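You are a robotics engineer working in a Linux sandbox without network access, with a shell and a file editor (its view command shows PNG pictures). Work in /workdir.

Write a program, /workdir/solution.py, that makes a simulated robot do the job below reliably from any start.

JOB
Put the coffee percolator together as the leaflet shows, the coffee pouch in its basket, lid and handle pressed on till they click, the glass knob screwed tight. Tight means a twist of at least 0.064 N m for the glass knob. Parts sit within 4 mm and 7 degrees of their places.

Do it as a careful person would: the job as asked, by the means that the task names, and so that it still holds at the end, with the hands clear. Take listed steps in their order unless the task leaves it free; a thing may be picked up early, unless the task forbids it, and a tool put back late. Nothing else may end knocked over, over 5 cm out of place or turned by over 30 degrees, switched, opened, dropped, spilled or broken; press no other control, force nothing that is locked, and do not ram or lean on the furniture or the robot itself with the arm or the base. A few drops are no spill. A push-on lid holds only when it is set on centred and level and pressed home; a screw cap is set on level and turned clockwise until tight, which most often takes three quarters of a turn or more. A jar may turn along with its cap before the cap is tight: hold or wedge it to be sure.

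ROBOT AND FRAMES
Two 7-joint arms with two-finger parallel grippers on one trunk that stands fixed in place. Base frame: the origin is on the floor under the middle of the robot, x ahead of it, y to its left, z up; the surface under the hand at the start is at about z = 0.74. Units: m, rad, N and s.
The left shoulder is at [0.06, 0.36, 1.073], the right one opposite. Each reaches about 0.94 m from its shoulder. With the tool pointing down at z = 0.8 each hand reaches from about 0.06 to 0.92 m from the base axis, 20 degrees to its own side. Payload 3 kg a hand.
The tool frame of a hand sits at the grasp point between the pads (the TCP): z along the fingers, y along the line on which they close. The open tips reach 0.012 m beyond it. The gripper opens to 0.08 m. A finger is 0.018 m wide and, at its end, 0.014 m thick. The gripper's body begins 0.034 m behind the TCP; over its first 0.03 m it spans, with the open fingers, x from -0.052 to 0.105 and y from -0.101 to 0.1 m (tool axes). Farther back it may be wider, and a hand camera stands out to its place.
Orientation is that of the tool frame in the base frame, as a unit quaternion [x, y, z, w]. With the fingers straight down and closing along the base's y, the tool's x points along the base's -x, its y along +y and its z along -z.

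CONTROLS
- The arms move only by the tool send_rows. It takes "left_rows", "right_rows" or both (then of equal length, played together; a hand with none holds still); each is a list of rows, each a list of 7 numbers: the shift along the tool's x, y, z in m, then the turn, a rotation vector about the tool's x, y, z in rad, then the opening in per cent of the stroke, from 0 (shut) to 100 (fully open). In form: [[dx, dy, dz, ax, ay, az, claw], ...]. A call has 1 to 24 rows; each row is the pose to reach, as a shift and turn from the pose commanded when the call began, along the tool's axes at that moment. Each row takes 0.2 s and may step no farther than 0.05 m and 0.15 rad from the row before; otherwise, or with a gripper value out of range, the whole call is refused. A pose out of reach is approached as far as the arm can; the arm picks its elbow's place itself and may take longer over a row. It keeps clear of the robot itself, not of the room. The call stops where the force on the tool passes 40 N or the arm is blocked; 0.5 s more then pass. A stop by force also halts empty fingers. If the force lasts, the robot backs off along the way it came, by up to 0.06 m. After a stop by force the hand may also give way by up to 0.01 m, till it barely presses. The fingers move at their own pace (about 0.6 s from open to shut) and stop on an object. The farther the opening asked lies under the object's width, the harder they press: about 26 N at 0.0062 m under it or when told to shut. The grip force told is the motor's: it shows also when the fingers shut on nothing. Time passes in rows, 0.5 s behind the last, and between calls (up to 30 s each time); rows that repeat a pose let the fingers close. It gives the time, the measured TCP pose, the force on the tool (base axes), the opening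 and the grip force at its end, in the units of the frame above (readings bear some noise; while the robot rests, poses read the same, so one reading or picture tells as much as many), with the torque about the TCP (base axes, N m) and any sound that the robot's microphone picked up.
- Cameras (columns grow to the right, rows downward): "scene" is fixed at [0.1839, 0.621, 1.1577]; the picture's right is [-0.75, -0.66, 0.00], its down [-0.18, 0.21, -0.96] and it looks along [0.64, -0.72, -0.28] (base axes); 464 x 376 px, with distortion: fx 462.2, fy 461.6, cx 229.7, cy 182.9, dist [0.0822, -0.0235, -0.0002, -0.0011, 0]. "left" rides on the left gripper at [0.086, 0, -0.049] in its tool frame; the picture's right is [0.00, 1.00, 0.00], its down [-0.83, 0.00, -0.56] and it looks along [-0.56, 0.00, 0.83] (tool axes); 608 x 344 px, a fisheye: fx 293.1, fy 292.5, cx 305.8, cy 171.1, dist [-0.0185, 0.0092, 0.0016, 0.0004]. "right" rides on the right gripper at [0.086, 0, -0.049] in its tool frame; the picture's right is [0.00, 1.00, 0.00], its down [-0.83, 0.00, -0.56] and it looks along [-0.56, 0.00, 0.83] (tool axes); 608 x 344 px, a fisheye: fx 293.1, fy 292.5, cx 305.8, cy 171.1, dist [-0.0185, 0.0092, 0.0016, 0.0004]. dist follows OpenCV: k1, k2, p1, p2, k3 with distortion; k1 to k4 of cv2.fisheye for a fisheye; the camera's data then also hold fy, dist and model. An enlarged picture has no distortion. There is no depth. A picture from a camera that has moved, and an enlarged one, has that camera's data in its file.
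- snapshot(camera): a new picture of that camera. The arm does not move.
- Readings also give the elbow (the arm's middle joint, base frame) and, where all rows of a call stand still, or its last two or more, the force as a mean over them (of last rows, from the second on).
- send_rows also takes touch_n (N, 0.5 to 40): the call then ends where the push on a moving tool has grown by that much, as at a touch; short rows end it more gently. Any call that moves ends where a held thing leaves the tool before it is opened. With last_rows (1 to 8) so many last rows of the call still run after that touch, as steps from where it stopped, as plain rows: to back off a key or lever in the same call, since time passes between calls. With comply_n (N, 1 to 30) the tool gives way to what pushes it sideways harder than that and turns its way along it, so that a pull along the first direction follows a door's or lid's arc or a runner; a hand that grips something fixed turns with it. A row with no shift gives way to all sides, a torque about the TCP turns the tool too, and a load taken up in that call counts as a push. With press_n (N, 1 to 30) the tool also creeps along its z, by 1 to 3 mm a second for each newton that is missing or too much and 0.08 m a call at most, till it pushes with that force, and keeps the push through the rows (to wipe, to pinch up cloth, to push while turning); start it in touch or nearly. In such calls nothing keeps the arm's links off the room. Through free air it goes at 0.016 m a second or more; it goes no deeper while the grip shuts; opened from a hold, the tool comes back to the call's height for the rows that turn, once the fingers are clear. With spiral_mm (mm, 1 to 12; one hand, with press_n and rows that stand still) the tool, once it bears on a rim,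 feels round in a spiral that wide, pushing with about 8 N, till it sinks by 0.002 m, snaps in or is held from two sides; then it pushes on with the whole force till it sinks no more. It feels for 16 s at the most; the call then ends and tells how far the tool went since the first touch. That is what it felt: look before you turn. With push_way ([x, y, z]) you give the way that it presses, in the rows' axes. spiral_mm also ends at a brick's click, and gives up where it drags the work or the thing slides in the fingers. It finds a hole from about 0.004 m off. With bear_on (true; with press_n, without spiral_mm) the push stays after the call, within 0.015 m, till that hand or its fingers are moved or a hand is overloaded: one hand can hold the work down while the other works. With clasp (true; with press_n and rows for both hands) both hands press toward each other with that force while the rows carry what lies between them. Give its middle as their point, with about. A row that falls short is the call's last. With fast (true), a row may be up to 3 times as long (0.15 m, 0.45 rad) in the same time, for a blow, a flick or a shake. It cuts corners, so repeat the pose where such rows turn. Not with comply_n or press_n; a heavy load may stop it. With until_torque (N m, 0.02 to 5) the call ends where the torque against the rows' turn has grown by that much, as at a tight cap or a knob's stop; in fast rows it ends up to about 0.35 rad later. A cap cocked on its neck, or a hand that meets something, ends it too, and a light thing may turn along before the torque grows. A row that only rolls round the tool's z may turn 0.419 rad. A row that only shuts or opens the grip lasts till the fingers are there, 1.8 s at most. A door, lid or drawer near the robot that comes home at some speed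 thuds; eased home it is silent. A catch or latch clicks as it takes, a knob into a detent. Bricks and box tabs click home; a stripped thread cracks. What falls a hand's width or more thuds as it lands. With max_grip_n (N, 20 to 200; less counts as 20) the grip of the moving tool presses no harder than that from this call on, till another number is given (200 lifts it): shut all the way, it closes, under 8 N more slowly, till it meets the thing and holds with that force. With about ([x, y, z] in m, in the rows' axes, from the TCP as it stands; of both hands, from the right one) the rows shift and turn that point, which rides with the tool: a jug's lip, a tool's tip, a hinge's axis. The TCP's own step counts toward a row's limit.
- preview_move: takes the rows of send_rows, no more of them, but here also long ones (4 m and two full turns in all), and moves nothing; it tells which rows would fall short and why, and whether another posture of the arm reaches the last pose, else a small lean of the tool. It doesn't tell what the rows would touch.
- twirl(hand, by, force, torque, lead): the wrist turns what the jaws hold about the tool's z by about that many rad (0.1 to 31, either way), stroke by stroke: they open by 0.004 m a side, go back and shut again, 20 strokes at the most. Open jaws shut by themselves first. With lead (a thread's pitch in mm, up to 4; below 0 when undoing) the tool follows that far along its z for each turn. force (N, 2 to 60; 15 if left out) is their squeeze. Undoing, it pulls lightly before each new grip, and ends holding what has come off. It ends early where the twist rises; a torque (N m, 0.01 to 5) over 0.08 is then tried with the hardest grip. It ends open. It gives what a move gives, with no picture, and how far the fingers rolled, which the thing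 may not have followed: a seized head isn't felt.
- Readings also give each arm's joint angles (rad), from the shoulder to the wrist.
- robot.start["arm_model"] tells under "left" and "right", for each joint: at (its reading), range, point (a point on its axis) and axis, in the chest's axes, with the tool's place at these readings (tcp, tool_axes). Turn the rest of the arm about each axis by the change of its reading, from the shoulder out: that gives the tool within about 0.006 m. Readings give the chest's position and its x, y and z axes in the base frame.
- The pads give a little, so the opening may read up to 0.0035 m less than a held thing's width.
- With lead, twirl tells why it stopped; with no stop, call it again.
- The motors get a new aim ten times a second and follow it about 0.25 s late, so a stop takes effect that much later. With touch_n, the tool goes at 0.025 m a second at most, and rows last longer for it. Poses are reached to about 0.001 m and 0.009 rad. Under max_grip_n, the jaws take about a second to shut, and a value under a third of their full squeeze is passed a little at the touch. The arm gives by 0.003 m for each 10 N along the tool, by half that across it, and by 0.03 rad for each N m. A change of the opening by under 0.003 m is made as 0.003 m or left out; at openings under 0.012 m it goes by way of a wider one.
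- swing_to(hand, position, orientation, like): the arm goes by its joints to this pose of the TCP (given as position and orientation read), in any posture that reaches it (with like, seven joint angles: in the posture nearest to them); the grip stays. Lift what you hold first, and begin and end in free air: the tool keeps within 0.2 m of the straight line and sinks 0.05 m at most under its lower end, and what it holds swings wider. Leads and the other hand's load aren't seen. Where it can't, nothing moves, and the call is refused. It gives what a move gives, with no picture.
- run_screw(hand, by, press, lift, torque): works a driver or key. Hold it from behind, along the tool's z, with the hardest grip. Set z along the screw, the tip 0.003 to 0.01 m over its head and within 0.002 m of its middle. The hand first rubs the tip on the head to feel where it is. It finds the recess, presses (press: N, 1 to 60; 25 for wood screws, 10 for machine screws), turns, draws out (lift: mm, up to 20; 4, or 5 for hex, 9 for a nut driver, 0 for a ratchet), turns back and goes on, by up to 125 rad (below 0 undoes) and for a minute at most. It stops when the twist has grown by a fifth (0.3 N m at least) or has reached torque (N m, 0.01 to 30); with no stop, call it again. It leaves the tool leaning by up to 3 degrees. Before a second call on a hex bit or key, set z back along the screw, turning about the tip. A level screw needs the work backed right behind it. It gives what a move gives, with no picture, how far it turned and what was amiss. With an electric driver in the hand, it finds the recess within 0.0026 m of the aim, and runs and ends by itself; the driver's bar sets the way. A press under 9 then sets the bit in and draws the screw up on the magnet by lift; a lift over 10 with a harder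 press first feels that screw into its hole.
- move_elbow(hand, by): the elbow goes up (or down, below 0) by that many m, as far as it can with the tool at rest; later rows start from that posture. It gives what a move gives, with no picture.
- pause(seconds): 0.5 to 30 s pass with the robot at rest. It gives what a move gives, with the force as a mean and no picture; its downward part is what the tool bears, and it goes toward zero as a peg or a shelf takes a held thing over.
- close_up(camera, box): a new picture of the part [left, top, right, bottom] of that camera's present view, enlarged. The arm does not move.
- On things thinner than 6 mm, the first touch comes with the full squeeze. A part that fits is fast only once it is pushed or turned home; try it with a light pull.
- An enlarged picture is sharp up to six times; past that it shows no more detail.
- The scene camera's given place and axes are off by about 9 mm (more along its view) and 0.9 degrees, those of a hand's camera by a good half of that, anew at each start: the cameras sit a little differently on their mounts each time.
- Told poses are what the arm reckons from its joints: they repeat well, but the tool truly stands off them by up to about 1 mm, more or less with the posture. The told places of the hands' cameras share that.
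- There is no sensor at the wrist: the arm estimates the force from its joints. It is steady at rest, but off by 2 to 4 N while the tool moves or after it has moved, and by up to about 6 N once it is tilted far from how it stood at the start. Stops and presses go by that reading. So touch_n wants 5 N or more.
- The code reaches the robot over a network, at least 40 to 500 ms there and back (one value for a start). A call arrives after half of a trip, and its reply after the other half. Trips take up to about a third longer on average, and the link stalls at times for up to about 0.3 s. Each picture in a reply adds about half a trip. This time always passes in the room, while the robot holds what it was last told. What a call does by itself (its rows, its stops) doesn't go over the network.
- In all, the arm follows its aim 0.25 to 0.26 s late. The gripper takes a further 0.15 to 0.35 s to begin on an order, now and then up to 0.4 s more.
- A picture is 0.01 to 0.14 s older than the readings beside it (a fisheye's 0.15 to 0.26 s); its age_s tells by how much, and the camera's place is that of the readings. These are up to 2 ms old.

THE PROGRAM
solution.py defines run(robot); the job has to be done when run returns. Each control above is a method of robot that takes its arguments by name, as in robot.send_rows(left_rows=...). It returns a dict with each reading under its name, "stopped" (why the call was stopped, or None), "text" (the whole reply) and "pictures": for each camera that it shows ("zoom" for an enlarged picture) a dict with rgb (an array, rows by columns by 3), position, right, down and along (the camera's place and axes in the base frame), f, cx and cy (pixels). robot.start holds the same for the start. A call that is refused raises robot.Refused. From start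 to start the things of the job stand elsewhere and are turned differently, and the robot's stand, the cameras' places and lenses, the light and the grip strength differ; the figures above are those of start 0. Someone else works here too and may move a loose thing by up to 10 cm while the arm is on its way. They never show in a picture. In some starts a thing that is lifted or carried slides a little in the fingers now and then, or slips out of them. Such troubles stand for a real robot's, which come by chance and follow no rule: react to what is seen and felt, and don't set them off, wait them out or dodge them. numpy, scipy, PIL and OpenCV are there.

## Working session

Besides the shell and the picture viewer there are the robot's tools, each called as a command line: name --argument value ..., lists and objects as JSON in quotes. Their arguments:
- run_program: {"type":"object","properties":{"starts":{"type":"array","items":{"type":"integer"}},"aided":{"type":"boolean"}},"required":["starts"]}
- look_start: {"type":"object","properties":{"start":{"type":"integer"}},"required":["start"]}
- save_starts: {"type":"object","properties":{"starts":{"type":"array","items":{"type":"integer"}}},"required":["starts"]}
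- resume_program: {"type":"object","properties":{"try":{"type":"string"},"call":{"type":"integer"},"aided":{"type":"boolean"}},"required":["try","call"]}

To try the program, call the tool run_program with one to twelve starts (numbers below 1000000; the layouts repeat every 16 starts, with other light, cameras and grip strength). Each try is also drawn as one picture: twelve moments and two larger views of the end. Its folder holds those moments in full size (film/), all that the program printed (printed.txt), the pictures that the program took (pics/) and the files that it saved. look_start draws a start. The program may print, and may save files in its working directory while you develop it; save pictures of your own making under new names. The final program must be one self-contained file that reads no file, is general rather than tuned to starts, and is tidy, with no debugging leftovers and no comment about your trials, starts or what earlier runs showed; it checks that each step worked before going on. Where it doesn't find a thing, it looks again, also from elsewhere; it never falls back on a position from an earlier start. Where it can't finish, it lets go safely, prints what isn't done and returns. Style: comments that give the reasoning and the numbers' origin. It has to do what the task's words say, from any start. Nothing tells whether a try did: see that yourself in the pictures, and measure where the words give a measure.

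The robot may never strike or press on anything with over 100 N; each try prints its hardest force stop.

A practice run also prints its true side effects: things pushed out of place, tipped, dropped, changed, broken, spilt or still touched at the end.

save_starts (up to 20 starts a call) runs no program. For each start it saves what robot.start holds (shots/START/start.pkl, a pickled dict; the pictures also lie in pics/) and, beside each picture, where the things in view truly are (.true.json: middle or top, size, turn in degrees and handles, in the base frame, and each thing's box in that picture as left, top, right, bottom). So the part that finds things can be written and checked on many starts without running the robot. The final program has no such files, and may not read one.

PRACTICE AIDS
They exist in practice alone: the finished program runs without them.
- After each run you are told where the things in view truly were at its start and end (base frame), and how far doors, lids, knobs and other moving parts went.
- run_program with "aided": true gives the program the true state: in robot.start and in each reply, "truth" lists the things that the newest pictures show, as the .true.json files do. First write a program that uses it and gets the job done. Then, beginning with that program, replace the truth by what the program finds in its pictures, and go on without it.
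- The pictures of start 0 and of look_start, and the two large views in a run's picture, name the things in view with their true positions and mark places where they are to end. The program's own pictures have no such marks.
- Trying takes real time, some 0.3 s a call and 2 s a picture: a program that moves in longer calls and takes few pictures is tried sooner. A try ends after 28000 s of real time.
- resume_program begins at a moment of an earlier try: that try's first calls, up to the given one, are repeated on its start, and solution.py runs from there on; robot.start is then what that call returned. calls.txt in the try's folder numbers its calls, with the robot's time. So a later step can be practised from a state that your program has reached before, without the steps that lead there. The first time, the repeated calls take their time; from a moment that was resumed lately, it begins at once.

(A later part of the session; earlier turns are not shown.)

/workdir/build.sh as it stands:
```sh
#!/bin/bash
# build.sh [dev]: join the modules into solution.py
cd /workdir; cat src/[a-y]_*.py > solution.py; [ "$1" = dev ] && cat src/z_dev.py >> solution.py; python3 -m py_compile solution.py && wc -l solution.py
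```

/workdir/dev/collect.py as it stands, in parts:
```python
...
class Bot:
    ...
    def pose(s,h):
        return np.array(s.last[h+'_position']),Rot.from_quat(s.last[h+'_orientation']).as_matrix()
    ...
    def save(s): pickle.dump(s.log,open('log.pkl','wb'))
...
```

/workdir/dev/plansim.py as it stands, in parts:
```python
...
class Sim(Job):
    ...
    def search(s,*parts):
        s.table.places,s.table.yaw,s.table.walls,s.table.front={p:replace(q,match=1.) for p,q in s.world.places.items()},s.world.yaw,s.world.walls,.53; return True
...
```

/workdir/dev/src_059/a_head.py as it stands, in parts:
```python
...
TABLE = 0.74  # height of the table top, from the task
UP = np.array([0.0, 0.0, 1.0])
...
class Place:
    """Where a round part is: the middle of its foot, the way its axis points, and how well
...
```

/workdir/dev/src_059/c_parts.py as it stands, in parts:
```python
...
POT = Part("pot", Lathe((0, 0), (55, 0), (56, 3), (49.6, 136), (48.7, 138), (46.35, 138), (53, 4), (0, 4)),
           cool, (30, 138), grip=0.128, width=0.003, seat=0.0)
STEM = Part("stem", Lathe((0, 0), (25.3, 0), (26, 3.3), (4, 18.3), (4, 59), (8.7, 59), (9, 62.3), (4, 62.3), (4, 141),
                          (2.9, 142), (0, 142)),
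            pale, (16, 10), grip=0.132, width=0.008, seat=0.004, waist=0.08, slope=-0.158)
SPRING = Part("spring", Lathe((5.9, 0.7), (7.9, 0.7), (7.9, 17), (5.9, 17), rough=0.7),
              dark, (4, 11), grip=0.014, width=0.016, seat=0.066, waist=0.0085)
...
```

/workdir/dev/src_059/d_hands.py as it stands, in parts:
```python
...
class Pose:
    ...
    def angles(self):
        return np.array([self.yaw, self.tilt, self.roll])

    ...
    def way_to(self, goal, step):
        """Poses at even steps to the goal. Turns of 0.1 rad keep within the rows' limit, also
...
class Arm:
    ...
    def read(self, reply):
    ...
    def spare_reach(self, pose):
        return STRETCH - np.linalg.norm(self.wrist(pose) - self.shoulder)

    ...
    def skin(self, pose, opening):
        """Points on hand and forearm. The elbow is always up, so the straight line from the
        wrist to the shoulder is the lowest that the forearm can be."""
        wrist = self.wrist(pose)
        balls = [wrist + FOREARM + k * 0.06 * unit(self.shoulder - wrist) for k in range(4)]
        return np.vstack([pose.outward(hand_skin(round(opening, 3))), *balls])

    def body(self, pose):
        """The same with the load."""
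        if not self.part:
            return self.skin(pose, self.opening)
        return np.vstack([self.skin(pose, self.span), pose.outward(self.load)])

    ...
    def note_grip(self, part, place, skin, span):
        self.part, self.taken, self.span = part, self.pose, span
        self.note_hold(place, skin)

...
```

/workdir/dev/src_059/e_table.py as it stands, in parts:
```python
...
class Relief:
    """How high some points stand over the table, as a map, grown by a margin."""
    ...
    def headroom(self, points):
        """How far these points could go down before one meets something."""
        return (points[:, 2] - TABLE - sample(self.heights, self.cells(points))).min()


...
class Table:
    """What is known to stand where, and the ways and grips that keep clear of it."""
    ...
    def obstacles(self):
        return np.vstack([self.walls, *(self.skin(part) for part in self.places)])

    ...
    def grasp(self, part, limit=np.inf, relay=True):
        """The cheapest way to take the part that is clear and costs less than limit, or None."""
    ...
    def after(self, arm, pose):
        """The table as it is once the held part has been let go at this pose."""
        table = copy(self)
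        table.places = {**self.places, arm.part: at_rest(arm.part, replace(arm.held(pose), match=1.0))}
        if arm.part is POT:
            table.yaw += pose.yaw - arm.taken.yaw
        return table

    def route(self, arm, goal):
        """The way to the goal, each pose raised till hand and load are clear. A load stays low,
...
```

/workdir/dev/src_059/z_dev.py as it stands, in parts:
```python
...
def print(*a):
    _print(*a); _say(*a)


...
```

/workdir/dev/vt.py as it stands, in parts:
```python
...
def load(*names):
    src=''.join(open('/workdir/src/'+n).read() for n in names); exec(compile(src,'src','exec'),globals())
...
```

```bash
cd /workdir && cat > dev/timeline.py <<'E'
import json,glob,re,sys
run=sys.argv[1]; lo,hi=int(sys.argv[2]),int(sys.argv[3])
calls=[l.split() for l in open(f'runs/{run}/calls.txt')]
pics=iter(sorted(glob.glob(f'runs/{run}/pics/*_zoom.json')))
last=0; line=''
for c in calls:
    n=int(c[0]); t=float(c[1])
    s=f"{c[3][:2]}{n}({t-last:.1f})"; last=t
    if c[3]=='close_up':
        f=next(pics); d=json.load(open(f))
        if lo<=n<=hi: print(line,' => ',n,f[-13:-10],[round(x,3) for x in d['position']], round(d['f'])); 
        line=''
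    elif c[3]!='pause': line+=' '+s
if hi>=n: print(line)
E
python3 dev/timeline.py 059_start306 60 345
```

```text
 se48(1.4) se49(3.1) se50(1.2) se51(2.0) se52(0.9) se53(1.3) se54(1.1) se55(1.3) se56(5.4) se57(1.8) sw58(1.1) se59(5.4) se60(2.2)  =>  62 080 [0.641, 0.01, 1.088] 881
 se63(2.8)  =>  65 084 [0.57, -0.087, 1.088] 871
 se66(2.8)  =>  68 087 [0.606, -0.039, 0.997] 575
 se69(4.5)  =>  71 091 [0.727, 0.014, 1.028] 790
 se72(4.6)  =>  74 094 [0.758, -0.114, 0.998] 574
 se75(3.0)  =>  77 098 [0.766, -0.109, 1.088] 918
 se78(4.7)  =>  80 102 [0.715, -0.012, 1.088] 896
 se81(9.2) se82(1.5)  =>  84 107 [0.598, 0.272, 1.156] 386
 se85(4.0)  =>  87 110 [0.598, 0.041, 1.157] 386
 se88(5.6) se89(1.3) sw90(0.9) se91(5.0)  =>  93 117 [0.599, -0.19, 1.157] 386
 se94(4.1)  =>  96 121 [0.6, -0.419, 1.159] 386
 se97(7.2) se98(1.3) se99(3.9) sw100(1.0) se101(7.4) se102(1.7) se103(1.4)  =>  105 132 [0.688, 0.121, 0.989] 944
 se106(1.6) se107(3.1) se108(1.4) se109(3.2) se110(0.9) se111(1.3) se112(1.3) se113(1.3) se114(4.5)  =>  116 144 [0.599, 0.27, 1.159] 386
 se117(4.0)  =>  119 148 [0.598, 0.041, 1.158] 386
 se120(5.6) se121(1.3) sw122(1.0) se123(4.9)  =>  125 155 [0.599, -0.19, 1.157] 386
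 se126(4.0)  =>  128 158 [0.601, -0.42, 1.158] 386
 se129(10.5) sw130(0.9) se131(5.5) se132(5.5) se133(1.6) se134(1.0)  =>  136 168 [0.88, -0.033, 0.915] 1917
 se137(3.5) se138(0.9)  =>  140 172 [0.878, -0.033, 0.915] 1933
 se141(1.5) se142(0.9) se143(3.1) se144(1.3) se145(6.5) se146(4.4) se147(6.2) se148(4.5) se149(0.8) se150(1.3) se151(1.1) se152(1.3) se153(0.9) se154(0.9) se155(5.4) se156(5.6) se157(1.2) sw158(1.2) se159(4.3)  =>  161 196 [0.599, 0.271, 1.158] 386
 se162(4.0)  =>  164 199 [0.598, 0.041, 1.157] 386
 se165(5.6) se166(1.3) sw167(0.9) se168(5.0)  =>  170 206 [0.6, -0.19, 1.158] 386
 se171(4.0)  =>  173 209 [0.601, -0.421, 1.157] 386
 se174(10.1) sw175(1.0) se176(5.5) se177(2.9) se178(0.9)  =>  180 217 [0.816, 0.252, 0.832] 1383
 se181(3.3) se182(0.9)  =>  184 221 [0.812, 0.254, 0.832] 1382
 se185(1.4) se186(3.1) se187(1.1) se188(4.9) se189(0.9) se190(1.5) se191(1.2) se192(1.3) se193(0.9) se194(0.9) se195(5.5) se196(2.9) sw197(1.7) se198(5.5) se199(1.3) se200(1.1)  =>  202 241 [0.685, 0.16, 0.99] 942
 se203(1.5) se204(3.1) se205(1.3) se206(4.7)  =>  208 247 [0.658, -0.139, 1.083] 488
  =>  209 248 [0.658, -0.139, 1.083] 800
 se210(1.9) se211(1.1) se212(0.9) se213(0.8) se214(0.9) se215(0.9) se216(0.9) se217(0.9) se218(5.5) se219(5.2) se220(1.6) se221(2.9)  =>  223 263 [0.655, -0.141, 1.035] 627
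  =>  224 264 [0.655, -0.141, 1.035] 1365
 se225(1.6) se226(0.9) se227(5.5) se228(2.5) sw229(1.3) se230(5.5) se231(1.9) se232(0.9)  =>  234 275 [0.71, 0.269, 0.871] 1703
 se235(1.6) se236(3.1) se237(1.3) se238(5.4)  =>  240 282 [0.658, -0.138, 0.972] 1050
  =>  241 283 [0.658, -0.138, 0.972] 387
  =>  242 284 [0.658, -0.138, 0.972] 2268
 se243(1.9) se244(1.0) se245(0.9) se246(3.7) se247(1.3) se248(3.3)  =>  250 292 [0.655, -0.141, 1.038] 639
  =>  251 293 [0.655, -0.141, 1.038] 2268
 se252(1.2) se253(0.9) se254(5.5) se255(2.5) sw256(1.5) se257(5.5) se258(0.8) se259(1.6)  =>  261 304 [0.608, 0.257, 0.89] 690
 se262(1.6) se263(3.1) se264(1.3) se265(5.1)  =>  267 310 [0.657, -0.136, 0.994] 390
  =>  268 311 [0.657, -0.136, 0.994] 462
  =>  269 312 [0.657, -0.136, 0.994] 2268
 se270(1.9) se271(1.1) se272(5.2) se273(1.3) se274(4.2)  =>  276 320 [0.645, -0.169, 1.037] 716
  =>  277 321 [0.645, -0.169, 1.037] 1003
 se278(2.2) se279(0.9) se280(5.5) se281(2.7) sw282(1.4) se283(5.5) se284(2.2) se285(1.6)  =>  287 332 [0.531, 0.108, 0.875] 946
 se288(1.5) se289(0.9) se290(0.9) se291(3.1) se292(2.3) se293(5.7) se294(3.9)  =>  296 341 [0.708, -0.129, 0.978] 558
  =>  297 342 [0.708, -0.129, 0.978] 399
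  =>  298 343 [0.708, -0.129, 0.978] 2268
 se299(1.9) se300(1.1) se301(0.8) se302(0.9) se303(0.9) se304(0.8) se305(0.9) se306(0.9) se307(1.6) se308(1.4) se309(2.6)  =>  311 357 [0.729, -0.156, 1.038] 716
  =>  312 358 [0.729, -0.156, 1.038] 1443
 se313(1.3) se314(0.9) se315(5.5) se316(5.1) sw317(1.9) se318(5.5) se319(1.6) se320(1.4)  =>  322 369 [0.725, -0.439, 0.874] 734
 se323(1.4) se324(3.1) se325(1.3) se326(0.8) se327(1.3) se328(5.5) se329(2.7) sw330(0.9) se331(4.3)  =>  333 380 [0.598, 0.271, 1.157] 386
 se334(4.0)  =>  336 383 [0.598, 0.041, 1.157] 386
 se337(5.6) se338(1.4) sw339(0.9) se340(4.8)  =>  342 390 [0.599, -0.19, 1.157] 386
 se343(4.0)  =>  345 393 [0.599, -0.421, 1.158] 386
```

```bash
cd /workdir && cat > solution.py <<'E'
from PIL import Image
def run(robot):
    print(robot.start['text'][:1500])
    for c in ('scene','left'):
        r=robot.snapshot(camera=c)
        Image.fromarray(r['pictures'][c]['rgb']).resize((928,752) if c=='scene' else (1216,688)).save(f'my_{c}.png')
E
```

```text
(no output)
```

resume_program --try "059_start306" --call 109 --aided true

```text
start 306: the program ran to its end; ended at 232 s after 2 calls; force stops 0; side effects: perc stem is still touched; picture: runs/061_start306/film.png
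truly, at the start (base frame, m): percolator pot middle [0.695, -0.063, 0.809], turned -7.0 degrees; pump stem middle [0.767, 0.091, 0.811], turned -100.0 degrees; basket spring middle [0.845, -0.007, 0.749], turned -70.0 degrees; coffee basket middle [0.691, 0.241, 0.76], turned -136.0 degrees; coffee pouch middle [0.606, 0.067, 0.753], turned -77.0 degrees; spreader plate middle [0.807, -0.446, 0.748], turned 122.0 degrees; percolator lid middle [0.812, -0.249, 0.756], turned 86.0 degrees; glass knob middle [0.712, -0.261, 0.756], turned 53.0 degrees; wooden handle middle [0.616, -0.388, 0.753], turned -23.0 degrees
truly, at the end (base frame, m): percolator pot middle [0.673, -0.09, 0.809], turned -8.0 degrees; pump stem middle [0.766, 0.135, 0.821], turned -97.0 degrees; basket spring middle [0.845, -0.007, 0.749], turned -70.0 degrees; coffee basket middle [0.691, 0.241, 0.76], turned -136.0 degrees; coffee pouch middle [0.606, 0.067, 0.753], turned -77.0 degrees; spreader plate middle [0.807, -0.446, 0.748], turned 122.0 degrees; percolator lid middle [0.812, -0.249, 0.756], turned 86.0 degrees; glass knob middle [0.712, -0.261, 0.756], turned 53.0 degrees; wooden handle middle [0.616, -0.388, 0.753], turned -23.0 degrees; leaflet middle [1.042, -0.072, 0.873], turned -103.0 degrees
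clock: 230.7
left_position: [0.7654, 0.1347, 0.8813]
left_orientation: [0.154, 0.988, -0.001, 0.002]
left_force: [-1.2, -0.2, -0.5]
left_mean force: [-1.09, 0.13, -0.5]
left_torque: [0.22, 0.01, 0.14]
left_width: 0.0071
left_finger_force: 44.6
left_joint angles: [0.377, 0.813, -0.094, 1.344, 0.084, 0.984, -0.044]
left_elbow: [0.3287, 0.2621, 1.2309]
right_position: [0.4507, -0.4293, 1.0601]
right_orientation: [0.0, 1.0, -0.001, -0.001]
right_force: [0.1, -0.3, 0.4]
right_mean force: [0.17, -0.39, 0.31]
right_torque: [-0.01, -0.23, 0.22]
right_width: 0.0299
right_finger_force: 0.0
right_joint angles: [-0.382, -0.457, 0.197, 2.559, 0.099, 1.037, -0.257]
right_elbow: [0.0039, -0.3201, 1.392]
left joints allow a turn about the tool's z of: [4.014, -2.443]
chest position: [0.0, 0.0001, 1.0729]
chest axes: [[1.0, 0.0, 0.0], [0.0, 1.0, 0.0], [0.0, 0.0, 1.0]]
```

resume_program --try "059_start306" --call 146 --aided true

```text
start 306: the program ran to its end; ended at 317 s after 2 calls; force stops 1, the hardest at 44 N; side effects: perc spring is still touched; perc stem is still touched; picture: runs/062_start306/film.png
truly, at the start (base frame, m): percolator pot middle [0.695, -0.063, 0.809], turned -7.0 degrees; pump stem middle [0.767, 0.091, 0.811], turned -100.0 degrees; basket spring middle [0.845, -0.007, 0.749], turned -70.0 degrees; coffee basket middle [0.691, 0.241, 0.76], turned -136.0 degrees; coffee pouch middle [0.606, 0.067, 0.753], turned -77.0 degrees; spreader plate middle [0.807, -0.446, 0.748], turned 122.0 degrees; percolator lid middle [0.812, -0.249, 0.756], turned 86.0 degrees; glass knob middle [0.712, -0.261, 0.756], turned 53.0 degrees; wooden handle middle [0.616, -0.388, 0.753], turned -23.0 degrees
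truly, at the end (base frame, m): percolator pot middle [0.673, -0.09, 0.809], turned -8.0 degrees; pump stem middle [0.771, 0.131, 0.813], turned -98.0 degrees; basket spring middle [0.728, 0.198, 0.802], turned 143.0 degrees; coffee basket middle [0.691, 0.241, 0.76], turned -136.0 degrees; coffee pouch middle [0.606, 0.067, 0.753], turned -77.0 degrees; spreader plate middle [0.807, -0.446, 0.748], turned 122.0 degrees; percolator lid middle [0.812, -0.249, 0.756], turned 86.0 degrees; glass knob middle [0.712, -0.261, 0.756], turned 53.0 degrees; wooden handle middle [0.616, -0.388, 0.753], turned -23.0 degrees; leaflet middle [1.042, -0.072, 0.873], turned -103.0 degrees
clock: 315.9
left_position: [0.7295, 0.198, 0.8084]
left_orientation: [0.128, 0.959, 0.004, -0.251]
left_force: [1.7, -0.6, 0.4]
left_torque: [0.03, 0.17, 0.01]
left_width: 0.0143
left_finger_force: 44.8
left_joint angles: [0.344, 1.246, -0.284, 0.724, 0.288, 1.707, -0.12]
left_elbow: [0.3739, 0.2729, 1.0989]
right_position: [0.4508, -0.429, 1.0591]
right_orientation: [0.002, 1.0, 0.0, 0.002]
right_force: [-0.8, 0.8, 0.8]
right_torque: [-0.21, -0.17, 0.16]
right_width: 0.0299
right_finger_force: 0.0
right_joint angles: [-0.354, -0.457, 0.169, 2.564, 0.089, 1.028, -0.244]
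right_elbow: [0.0021, -0.3239, 1.392]
left joints allow a turn about the tool's z of: [3.665, -2.269]
chest position: [0.0004, 0.0002, 1.0729]
chest axes: [[1.0, 0.0, -0.0004], [0.0, 1.0, -0.0001], [0.0004, 0.0001, 1.0]]
stops so far: 1, the hardest at 44 N
stopped in row 19 (left hand): the force on the tool passed its limit at 44 N (the readings are from after the stop); the commanded pose is now the measured one
```

```bash
cd /workdir && ls runs/062_start306 && python3 - <<'E'
from PIL import Image
a=Image.open('runs/062_start306/my_scene.png'); b=Image.open('runs/062_start306/my_left.png')
im=Image.new('RGB',(1216,752+688)); im.paste(a,(0,0)); im.paste(b,(0,752)); im.save('/tmp/a.png')
E
```

```text
calls.txt
film
film.png
my_left.png
my_scene.png
pics
printed.txt
solution.py
```

View /tmp/a.png

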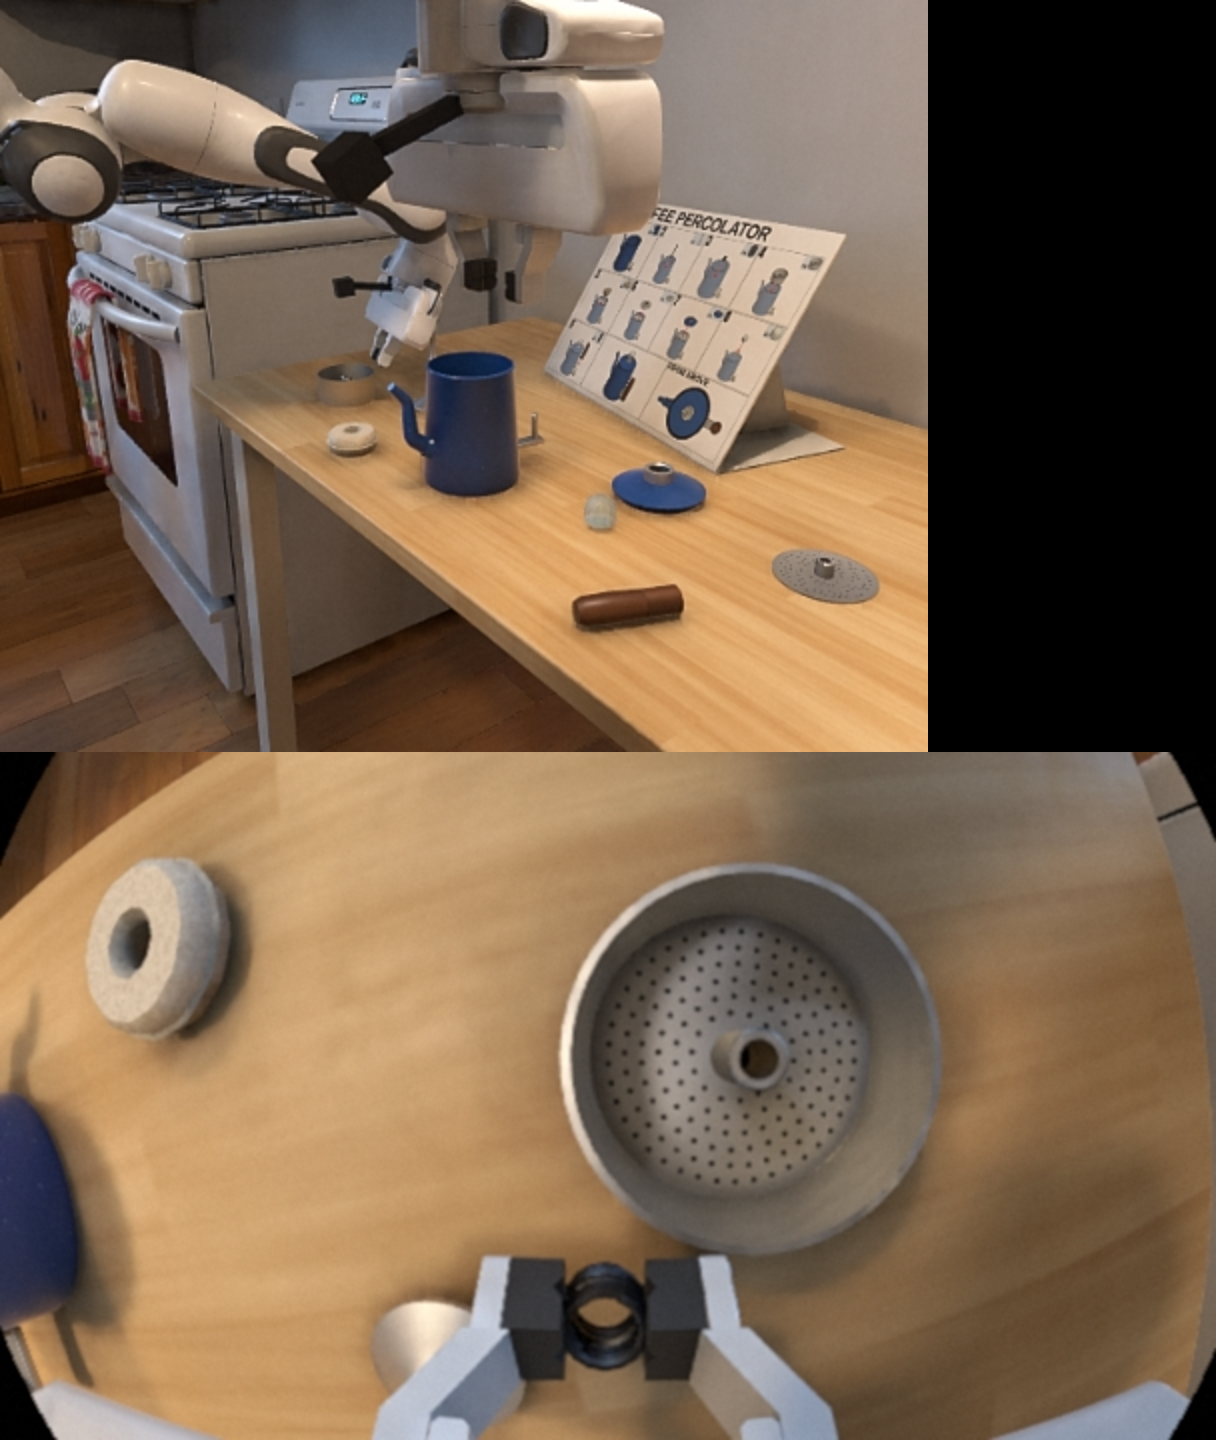

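resume_program --try "059_start306" --call 145 --aided true

```text
start 306: the program ran to its end; ended at 312 s after 2 calls; force stops 0; side effects: perc spring is still touched; picture: runs/063_start306/film.png
truly, at the start (base frame, m): percolator pot middle [0.695, -0.063, 0.809], turned -7.0 degrees; pump stem middle [0.767, 0.091, 0.811], turned -100.0 degrees; basket spring middle [0.845, -0.007, 0.749], turned -70.0 degrees; coffee basket middle [0.691, 0.241, 0.76], turned -136.0 degrees; coffee pouch middle [0.606, 0.067, 0.753], turned -77.0 degrees; spreader plate middle [0.807, -0.446, 0.748], turned 122.0 degrees; percolator lid middle [0.812, -0.249, 0.756], turned 86.0 degrees; glass knob middle [0.712, -0.261, 0.756], turned 53.0 degrees; wooden handle middle [0.616, -0.388, 0.753], turned -23.0 degrees
truly, at the end (base frame, m): percolator pot middle [0.673, -0.09, 0.809], turned -8.0 degrees; pump stem middle [0.766, 0.134, 0.811], turned -97.0 degrees; basket spring middle [0.807, 0.105, 0.858], turned 45.0 degrees; coffee basket middle [0.691, 0.241, 0.76], turned -136.0 degrees; coffee pouch middle [0.606, 0.067, 0.753], turned -77.0 degrees; spreader plate middle [0.807, -0.446, 0.748], turned 122.0 degrees; percolator lid middle [0.812, -0.249, 0.756], turned 86.0 degrees; glass knob middle [0.712, -0.261, 0.756], turned 53.0 degrees; wooden handle middle [0.616, -0.388, 0.753], turned -23.0 degrees; leaflet middle [1.042, -0.072, 0.873], turned -103.0 degrees
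clock: 311.5
left_position: [0.8063, 0.1026, 0.8652]
left_orientation: [0.771, 0.566, 0.233, -0.175]
left_force: [-1.4, -0.2, 1.1]
left_torque: [0.2, -0.15, -0.03]
left_width: 0.0145
left_finger_force: 44.8
left_joint angles: [0.607, 1.255, -0.374, 0.686, -0.234, 1.339, -1.342]
left_elbow: [0.3429, 0.1999, 1.0979]
right_position: [0.4501, -0.4294, 1.0592]
right_orientation: [0.002, 1.0, 0.0, 0.002]
right_force: [-1.4, -1.2, 0.4]
right_torque: [-0.13, -0.18, 0.1]
right_width: 0.0299
right_finger_force: 0.0
right_joint angles: [-0.356, -0.459, 0.169, 2.564, 0.089, 1.028, -0.244]
right_elbow: [0.0021, -0.3239, 1.392]
left joints allow a turn about the tool's z of: [2.269, -3.491]
chest position: [0.0, 0.0001, 1.0729]
chest axes: [[1.0, 0.0, 0.0], [0.0, 1.0, 0.0], [0.0, 0.0, 1.0]]
```

```bash
cd /workdir && ./build.sh && cat > /tmp/t.py <<'E'
import sys; sys.path.insert(0,'/workdir')
from solution import *
import json,glob,pickle
np.set_printoptions(precision=4,suppress=True)
R=Rotation.from_quat([0.128, 0.959, 0.004, -0.251]); p=np.array([0.7295, 0.198, 0.8084])
for tip in ([0.766,0.134,0.882],[0.776,0.128,0.884]):
    print('tip in tool', (np.array(tip)-p)@R.as_matrix())
print(np.degrees(R.as_euler('ZXY')))
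R=Rotation.from_quat([0.771, 0.566, 0.233, -0.175]); p=np.array([0.8063, 0.1026, 0.8652])
print('tip in tool', (np.array([0.766,0.134,0.882])-p)@R.as_matrix(), np.degrees(R.as_euler('ZXY')))
E
python3 /tmp/t.py; python3 - <<'E'
from PIL import Image
ims=[Image.open(f'/workdir/runs/059_start306/pics/{n}_zoom.png').resize((600,600)) for n in (144,148,155,168)]
im=Image.new('RGB',(1200,1200))
for k,i in enumerate(ims): im.paste(i,(600*(k%2),600*(k//2)))
im.save('/tmp/a.png')
E
```

```text
1853 solution.py
tip in tool [-0.0108 -0.057  -0.0865]
tip in tool [-0.0197 -0.0605 -0.0935]
[ -14.3673   -3.2467 -151.0752]
tip in tool [ 0.0241 -0.0479 -0.0037] [-107.328    -0.3493 -146.113 ]
```

View /tmp/a.png

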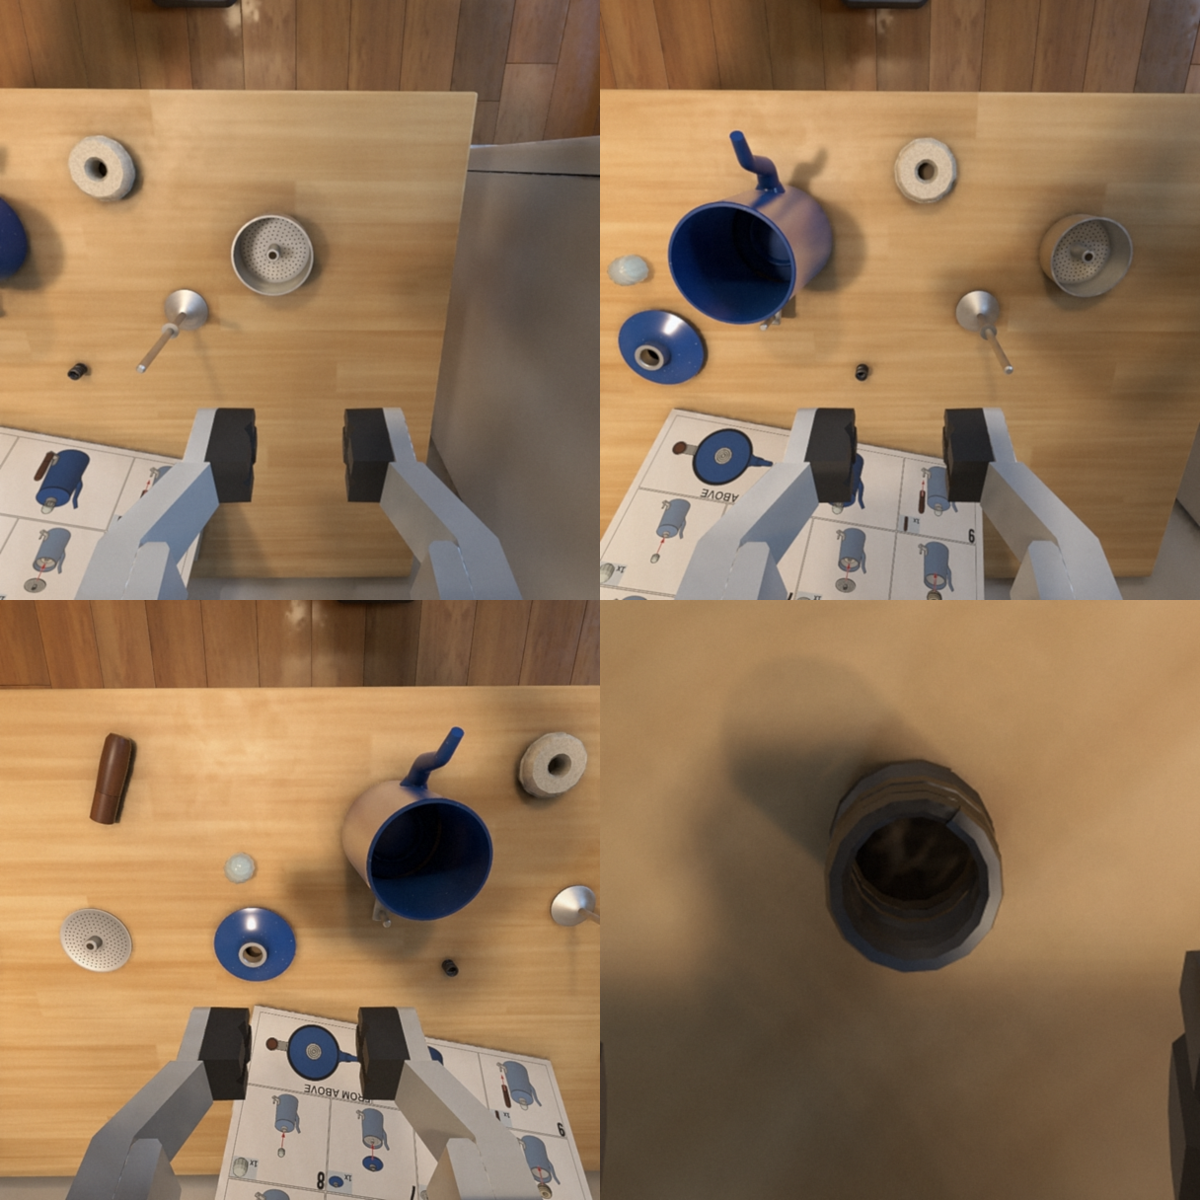

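```bash
cd /workdir && sed -n 1,200p dev/plansim.py
```

```text
"""plansim.py first last [mode]: the planner with perfect sight and moves. mode: plain | worker | slip | random"""
exec(open('/workdir/dev/vt.py').read())
WALLS=pickle.load(open('/workdir/dev/walls.pkl','rb'))
def leaflet(x,y): return np.array([x+.06,y,.99])+grid((.06,.17,0),.006)
def free(world,part,place,margin=.008):
    sk=part.shape.surface(place) if part is not POT else None
    w=copy(world); w.places={**world.places,part:place}; sk=w.skin(part)
    low=sk[sk[:,2]<TABLE+.01]
    return low[:,0].min()>.535 and -.58<place.foot[1]<.37 and Relief(world.without(part).obstacles(),margin).headroom(sk)>-.001
def inreach(part,place,arms,r=.86): return min(gap(middle(part,place),a.shoulder) for a in arms)<r
class SimArm(Arm):
    def follow(s,goals,step=0):
        for g in goals: assert s.spare_reach(g)>0, ('reach',g)
        s.pose=goals[-1]
    def settle(s,g,t): s.pose=g
    def feel(s,z,**k): s.pose=replace(s.pose,position=at_height(s.pose.position,z))
    def set_jaws(s,o,**k): s.opening=o; s.width=o
    def grip(s,part,place,skin,span): s.opening=0; s.note_grip(part,place,skin,span); del s.job.world.places[part]
    def release(s):
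        w=s.job.world.after(s,s.pose); s.job.world.places,s.job.world.yaw=w.places,w.yaw; s.job.out.append('->%s(%.2f,%.2f)'%(s.part.name[:3],*middle(s.part,w.places[s.part])[:2])); Arm.release(s)
    def rest(s): pass
    def unwind(s): pass
class Sim(Job):
    def __init__(s,seed,mode):
        s.robot=type('R',(),dict(Refused=KeyboardInterrupt)); s.rng=rng=np.random.default_rng(seed); s.out=[]; s.picks=0
        s.arms=s.left,s.right=[SimArm(FakeRobot,h) for h in('left','right')]
        for a in s.arms: a.job=s
        s.troubles=(Mishap,); s.table=Table(s.arms); s.world=w=Table(s.arms); w.front=.53; w.fitted=s.table.fitted
        T=layout(seed); w.walls=WALLS.get(seed%16,leaflet(.95,0))
        if mode=='random':
            w.walls=leaflet(rng.uniform(.9,.97),rng.uniform(-.1,.1))
            Y=dict(pot=(-.36,.05),stem=(-.22,.22),spring=(-.17,.28),basket=(0,.31),pouch=(-.02,.34),plate=(-.45,-.07),lid=(-.47,-.25),knob=(-.53,-.1),handle=(-.55,-.03))
            for p in (POT,*STEPS):
                while 1:
                    c=np.array([rng.uniform(.66,.79) if p is POT else rng.uniform(.57,.9),rng.uniform(*Y[p.name]),0]); w.yaw=rng.uniform(-3,3) if p is POT else w.yaw
                    q=resting_places(p,False); q=q[rng.integers(len(q))].moved(c+TABLE*UP)
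                    if free(w,p,q,.03) and inreach(p,q,s.arms,.8 if p is POT else .86): w.places[p]=q; break
        else:
            for p in (POT,*STEPS): w.places[p]=at_rest(p,tplace(p,T))
            w.yaw=tplace(POT,T).match
        allp=(POT,*STEPS)
        s.moves={allp[k] for k in rng.integers(9,size=2)} if mode in('worker','random') else set()
        s.slips={STEPS[k] for k in rng.integers(8,size=2)} if mode in('slip','random') else set()
        s.potmove=STEPS[rng.integers(8)] if mode in ('worker','random') and rng.random()<.3 else None
        s.far=mode=='far'
        if s.far: s.moves=set(w.outliers())
    def measure_load(s,arm): pass
    def set_down(s,arm,*a):
        for p in s.table.places:
            if p is not POT and gap(s.table.places[p].foot,s.world.places[p].foot)>.02:
                s.world.places[p]=s.table.places[p]; s.out.append('RAKED %s(%.2f,%.2f)'%(p.name[:3],*middle(p,s.world.places[p])[:2]))
        Job.set_down(s,arm,*a)
    def worker(s,part):
        for _ in range(200*s.far):
            q=s.world.places[part].moved(s.rng.uniform(.05,.1)*heading(s.rng.uniform(0,7)))
            if free(s.world,part,q,.015) and not inreach(part,q,s.arms,.876) and middle(part,q)[0]<.93:
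                s.world.places[part]=q; s.out.append('MOVED %s(%.3f,%.3f)d%.3f'%(part.name[:3],*middle(part,q)[:2],s.world.distance(middle(part,q)))); raise Mishap('moved')
        for _ in range(200):
            q=s.world.places[part].moved(s.rng.uniform(.06,.1)*heading(s.rng.uniform(0,7)))
            if free(s.world,part,q) and inreach(part,q,s.arms):
                s.world.places[part]=q; s.out.append('MOVED %s(%.2f,%.2f)'%(part.name[:3],*middle(part,q)[:2])); raise Mishap('moved')
    def search(s,*parts):
        s.table.places,s.table.yaw,s.table.walls,s.table.front={p:replace(q,match=1.) for p,q in s.world.places.items()},s.world.yaw,s.world.walls,.53; return True
    def calibrate(s,arm):
        if POT in s.moves: s.moves.discard(POT); s.worker(POT)
        g=gap(arm.shoulder,s.world.places[POT].foot)
        if g>.87: raise Mishap('calib')
        if g>.8: s.out.append('FARCAL%.2f'%g)
        arm.calibrated=True
    def find(s,arm,part):
        if part in s.moves: s.moves.discard(part); s.worker(part)
        s.table.places[part]=s.world.places[part]; return s.table.places[part]
    def pick(s,part,**k):
        g=Job.pick(s,part,**k); s.picks+=1; s.out.append('%s:%s%s%.0f'%(part.name[:3],g.arm.name[0],'' if g.direct else '*',g.cost)); return g
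    def thread(s,arm):
        part=arm.part
        assert arm.works_at(s.world.places[POT]) or part is HANDLE, 'no work'
        if part in s.slips:
            s.slips.discard(part)
            for _ in range(500):
                a=s.rng.random(); c=at_height(a*arm.taken.position+(1-a)*s.world.places[POT].foot,TABLE)+s.rng.normal(0,.025,3)*[1,1,0]
                q=resting_places(part,True); q=q[0 if s.rng.random()<.3 else s.rng.integers(len(q))].moved(c)
                if free(s.world,part,q,.001) and inreach(part,q,s.arms,.88): break
            s.world.places[part]=q; arm.part=None; s.out.append('SLIP %s(%.2f,%.2f)%s'%(part.name[:3],*middle(part,q)[:2],'L%.0f'%np.degrees(bearing(q.axis)) if q.lies() else '')); raise Mishap('slip')
        arm.part=None
    put_lid=put_knob=put_handle=thread
    def screw(s,arm):
        if s.world.room()<.115: s.out.append('SWEPT')
        s.world.yaw=s.table.yaw=HANDLE_YAW
    def is_seated(s,arm,part): return True
    def fit(s,part):
        if part is s.potmove: s.potmove=None; s.worker(POT)
        Job.fit(s,part)
if __name__=='__main__':
    import builtins
    for seed in range(int(sys.argv[1]),int(sys.argv[2])):
        j=Sim(seed,sys.argv[3] if len(sys.argv)>3 else 'plain'); t0=time.time(); msgs=[]
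        print=lambda t: msgs.append(t)
        try: j.run()
        except Exception as e:
            import traceback; msgs.append('CRASH '+traceback.format_exc()[-400:])
        tr=[m for m in msgs[:-1] if m not in('Trouble: moved.','Trouble: slip.')]
        builtins.print(seed,'OK' if 'put together' in msgs[-1] else 'FAIL '+msgs[-1],j.picks,'%.0fs'%(time.time()-t0),*j.out[:45],*sorted(set(tr)),flush=True)
```

```bash
cd /workdir && cat dev/vt.py | head -40; cat > /tmp/t.py <<'E'
import sys
sys.argv=['x']; __name__='m'
exec(open('/workdir/dev/plansim.py').read())
j=Sim(306,'plain'); w=j.world
for p,xy in ((POT,(.673,-.09)),(STEM,(.766,.134))): w.places[p]=Place(np.array([*xy,TABLE]),UP,1.)
j.search(); t=j.table
for a in j.arms: a.calibrated=True
g=t.grasp(SPRING); print(g.arm.name,g.pose.position,np.degrees(g.pose.angles()),g.cost)
arm=g.arm; arm.pose=g.pose; arm.note_grip(SPRING,t.places[SPRING],t.skin(SPRING),SPRING.width); del t.places[SPRING]
berth=t.berth(arm,arm.taken,g.pose.position,lambda after: after.grasp(SPRING,1.3,relay=False)); print(berth.position,np.degrees(berth.angles()))
rel=Relief(t.obstacles(),0.0)
for p in t.route(arm,berth): print(p.position,np.round(np.degrees(p.angles())),'spare %.3f head %.3f'%(arm.spare_reach(p),rel.headroom(arm.body(p))))
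E
python3 /tmp/t.py
```

```text
import sys,pickle,glob,time,re
import numpy as np,cv2
np.set_printoptions(precision=4,suppress=True,linewidth=170)
def load(*names):
    src=''.join(open('/workdir/src/'+n).read() for n in names); exec(compile(src,'src','exec'),globals())
import os
load(*sorted(f for f in os.listdir('/workdir/src') if re.match(r'[a-y]_.*\.py$',f)))
def draw(view,items,size=608,tag=''):
    k=size/view.picture['rgb'].shape[1]
    im=cv2.resize(view.picture['rgb'],None,fx=k,fy=k,interpolation=cv2.INTER_CUBIC if k>1 else cv2.INTER_AREA)
    for shape,place,*scr in items:
        P,W=visible_edges(view,shape,place,7*view.pixel_size(place.foot)/k,scr[0] if scr else ())
        if not len(P): continue
        f,n,s=view.nearest_edges(P,W,1.8)
        for u,ss in zip(view.pixels(P),s):
            cv2.circle(im,tuple(np.round(((u+.5)*k-.5)*16).astype(int).tolist()),10,(0,255,0) if ss>.25 else (255,0,0),-1,cv2.LINE_AA,4)
    cv2.putText(im,tag,(4,16),0,0.5,(255,255,0)); return im
def show(ims,cols,out='/tmp/a.png'):
    h=max(i.shape[0] for i in ims); w=max(i.shape[1] for i in ims)
    M=np.zeros((h*((len(ims)+cols-1)//cols),w*cols,3),np.uint8)
    for k,i in enumerate(ims): M[k//cols*h:k//cols*h+i.shape[0],k%cols*w:k%cols*w+i.shape[1]]=i
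    cv2.imwrite(out,M[...,::-1])
def truth(e,k):
    return [t for t in e['r']['truth'] if t['name'].endswith(k) and 'burner' not in t['name']][0]
def log(run): return pickle.load(open(glob.glob('/workdir/runs/'+run)[0]+'/log.pkl','rb'))
class FakeRobot:
    start=pickle.load(open('/workdir/shots/0/start.pkl','rb'))
def mkview(e,mount=np.zeros(6)):
    a=Arm(FakeRobot,e['cam']); a.read(e['r']); return View(e['pic'],mount,hand_screen(a.pose,a.width))
def layout(s):
    import json
    T={}
    for f in glob.glob(f'/workdir/shots/{s%16}/pics/*.true.json'):
        for t in json.load(open(f))['things']: T[t['name']]=t
    return T
def tplace(part,T):
    t=[t for n,t in T.items() if n.endswith(part.name) and 'burner' not in n][0]; c=np.array(t['centre']); a=np.radians(t['yaw'])
    if part is HANDLE: return Place(c+heading(a)*.0455,-heading(a))
    if part is POT: return Place(at_height(c+.002*heading(a),TABLE),UP,a)
    return Place(at_height(c,TABLE),UP)
left [ 0.845 -0.007  0.757] [-220.0568  -34.        0.    ] 23.890408405189966
[0.795 0.255 0.757] [ 66.8699 -34.       0.    ]
[ 0.845 -0.007  0.821] [-220.  -34.    0.] spare 0.026 head 0.065
[ 0.845 -0.007  0.821] [-220.  -34.    0.] spare 0.026 head 0.065
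[ 0.844  -0.0019  0.8282] [-214.  -34.    0.] spare 0.032 head 0.067
[0.843  0.0033 0.8426] [-209.  -34.    0.] spare 0.038 head 0.065
[0.8421 0.0084 0.8426] [-203.  -34.    0.] spare 0.042 head 0.049
[0.8411 0.0135 0.8426] [-198.  -34.    0.] spare 0.044 head 0.033
[0.8401 0.0187 0.8426] [-192.  -34.    0.] spare 0.046 head 0.041
[0.8391 0.0238 0.8659] [-186.  -34.    0.] spare 0.050 head 0.083
[0.8381 0.029  0.8814] [-181.  -34.    0.] spare 0.052 head 0.064
[0.8372 0.0341 0.8892] [-175.  -34.    0.] spare 0.052 head 0.056
[0.8362 0.0392 0.8892] [-169.  -34.    0.] spare 0.051 head 0.041
[0.8352 0.0444 0.8892] [-164.  -34.    0.] spare 0.048 head 0.025
[0.8342 0.0495 0.8892] [-158.  -34.    0.] spare 0.045 head 0.026
[0.8332 0.0546 0.8892] [-153.  -34.    0.] spare 0.041 head 0.034
[0.8323 0.0598 0.8892] [-147.  -34.    0.] spare 0.036 head 0.038
[0.8313 0.0649 0.8847] [-141.  -34.    0.] spare 0.030 head 0.038
[0.8303 0.0701 0.8802] [-136.  -34.    0.] spare 0.024 head 0.042
[0.8293 0.0752 0.8757] [-130.  -34.    0.] spare 0.017 head 0.096
[0.8283 0.0803 0.8713] [-124.  -34.    0.] spare 0.009 head 0.115
[0.825  0.0863 0.8707] [-119.  -34.    0.] spare 0.004 head 0.114
[0.8163 0.0941 0.8668] [-113.  -34.    0.] spare 0.004 head 0.111
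[0.8075 0.1019 0.8664] [-108.  -34.    0.] spare 0.004 head 0.110
[0.7972 0.1101 0.8364] [-102.  -34.    0.] spare 0.004 head 0.058
[0.7861 0.1185 0.8064] [-96. -34.   0.] spare 0.003 head -0.080
[0.777  0.126  0.8006] [-91. -34.   0.] spare 0.003 head -0.093
[0.7703 0.1327 0.8201] [-85. -34.   0.] spare 0.003 head -0.078
[0.7636 0.1393 0.8501] [-79. -34.   0.] spare 0.003 head -0.048
[0.7559 0.1461 0.8801] [-74. -34.   0.] spare 0.003 head -0.001
[0.7481 0.1529 0.8929] [-68. -34.   0.] spare 0.003 head 0.025
[0.7409 0.1594 0.8934] [-63. -34.   0.] spare 0.003 head 0.029
[0.7345 0.1656 0.8934] [-57. -34.   0.] spare 0.003 head 0.031
[0.7287 0.1716 0.8934] [-51. -34.   0.] spare 0.003 head 0.026
[0.7238 0.1773 0.8934] [-46. -34.   0.] spare 0.004 head 0.021
[0.7196 0.1827 0.8934] [-40. -34.   0.] spare 0.004 head 0.017
[0.7164 0.1878 0.8934] [-34. -34.   0.] spare 0.004 head 0.017
[0.715  0.1924 0.8634] [-29. -34.   0.] spare 0.004 head 0.054
[0.7135 0.197  0.8334] [-23. -34.   0.] spare 0.004 head 0.024
[0.7121 0.2017 0.8034] [-18. -34.   0.] spare 0.004 head -0.006
[0.7112 0.2061 0.7809] [-12. -34.   0.] spare 0.004 head -0.036
[0.7126 0.2101 0.7778] [ -6. -34.   0.] spare 0.004 head -0.047
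[0.7149 0.2139 0.774 ] [ -1. -34.   0.] spare 0.003 head -0.067
[0.7177 0.2176 0.7663] [  5. -34.   0.] spare 0.003 head -0.090
[0.7222 0.221  0.7663] [ 11. -34.   0.] spare 0.003 head -0.093
[0.7275 0.2243 0.7663] [ 16. -34.   0.] spare 0.003 head -0.074
[0.7337 0.2275 0.7663] [ 22. -34.   0.] spare 0.003 head -0.030
[0.7407 0.2307 0.7663] [ 27. -34.   0.] spare 0.003 head -0.030
[0.7484 0.2338 0.7663] [ 33. -34.   0.] spare 0.003 head -0.024
[0.7567 0.2369 0.7663] [ 39. -34.   0.] spare 0.003 head -0.019
[0.7657 0.2401 0.7663] [ 44. -34.   0.] spare 0.003 head 0.010
[0.7751 0.2433 0.7663] [ 50. -34.   0.] spare 0.004 head 0.010
[0.7849 0.2466 0.7663] [ 56. -34.   0.] spare 0.004 head 0.010
[0.7951 0.25   0.7663] [ 61. -34.   0.] spare 0.004 head 0.010
[0.795  0.255  0.7663] [ 67. -34.   0.] spare 0.015 head 0.010
[0.795  0.255  0.7663] [ 67. -34.   0.] spare 0.015 head 0.010
[0.795  0.255  0.7663] [ 67. -34.   0.] spare 0.015 head 0.010
```

```bash
cd /workdir && python3 - <<'E'
s=open('dev/plansim.py').read()
s=s.replace("class Sim(Job):","""_route=Table.route; HITS=[]
def route(t,arm,goal):
    r=_route(t,arm,goal); rel=Relief(t.obstacles(),0.0); worst=1
    for a,b in zip(r[:-1],r[1:]):
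        for p in a.way_to(b,.012): worst=min(worst,rel.headroom(arm.body(p)))
    if worst<.004: HITS.append('HIT%.0f(%s)'%(worst*1e3,arm.part and arm.part.name))
    return r
Table.route=route
class Sim(Job):""",1)
s=s.replace("*sorted(set(tr)),flush=True)","*sorted(set(tr)),*HITS,flush=True); HITS.clear()")
open('dev/plansim.py','w').write(s)
E
cat /tmp/ps.sh; nproc; (python3 dev/plansim.py 0 24 random > /tmp/q0.txt &  python3 dev/plansim.py 0 16 worker > /tmp/q1.txt & wait); grep -h HIT /tmp/q0.txt /tmp/q1.txt | sed -E 's/^([0-9]+ [A-Z]+).* (HIT.*)/\1 \2/' | cut -c1-200; grep -c OK /tmp/q0.txt /tmp/q1.txt
```

```text
for f in /tmp/p0.txt /tmp/p1.txt; do echo "== $(wc -l < $f) runs, $(grep -c ' OK ' $f) ok; mean picks $(awk '/ OK /{s+=$3;n++}END{print s/n}' $f)"; grep -E "FAIL|Trouble|SWEPT" $f | cut -c1-620; sort -k4,4nr $f | head -2 | cut -c1-500; done
2
1 OK HIT-1(handle)
/tmp/q0.txt:24
/tmp/q1.txt:16
```

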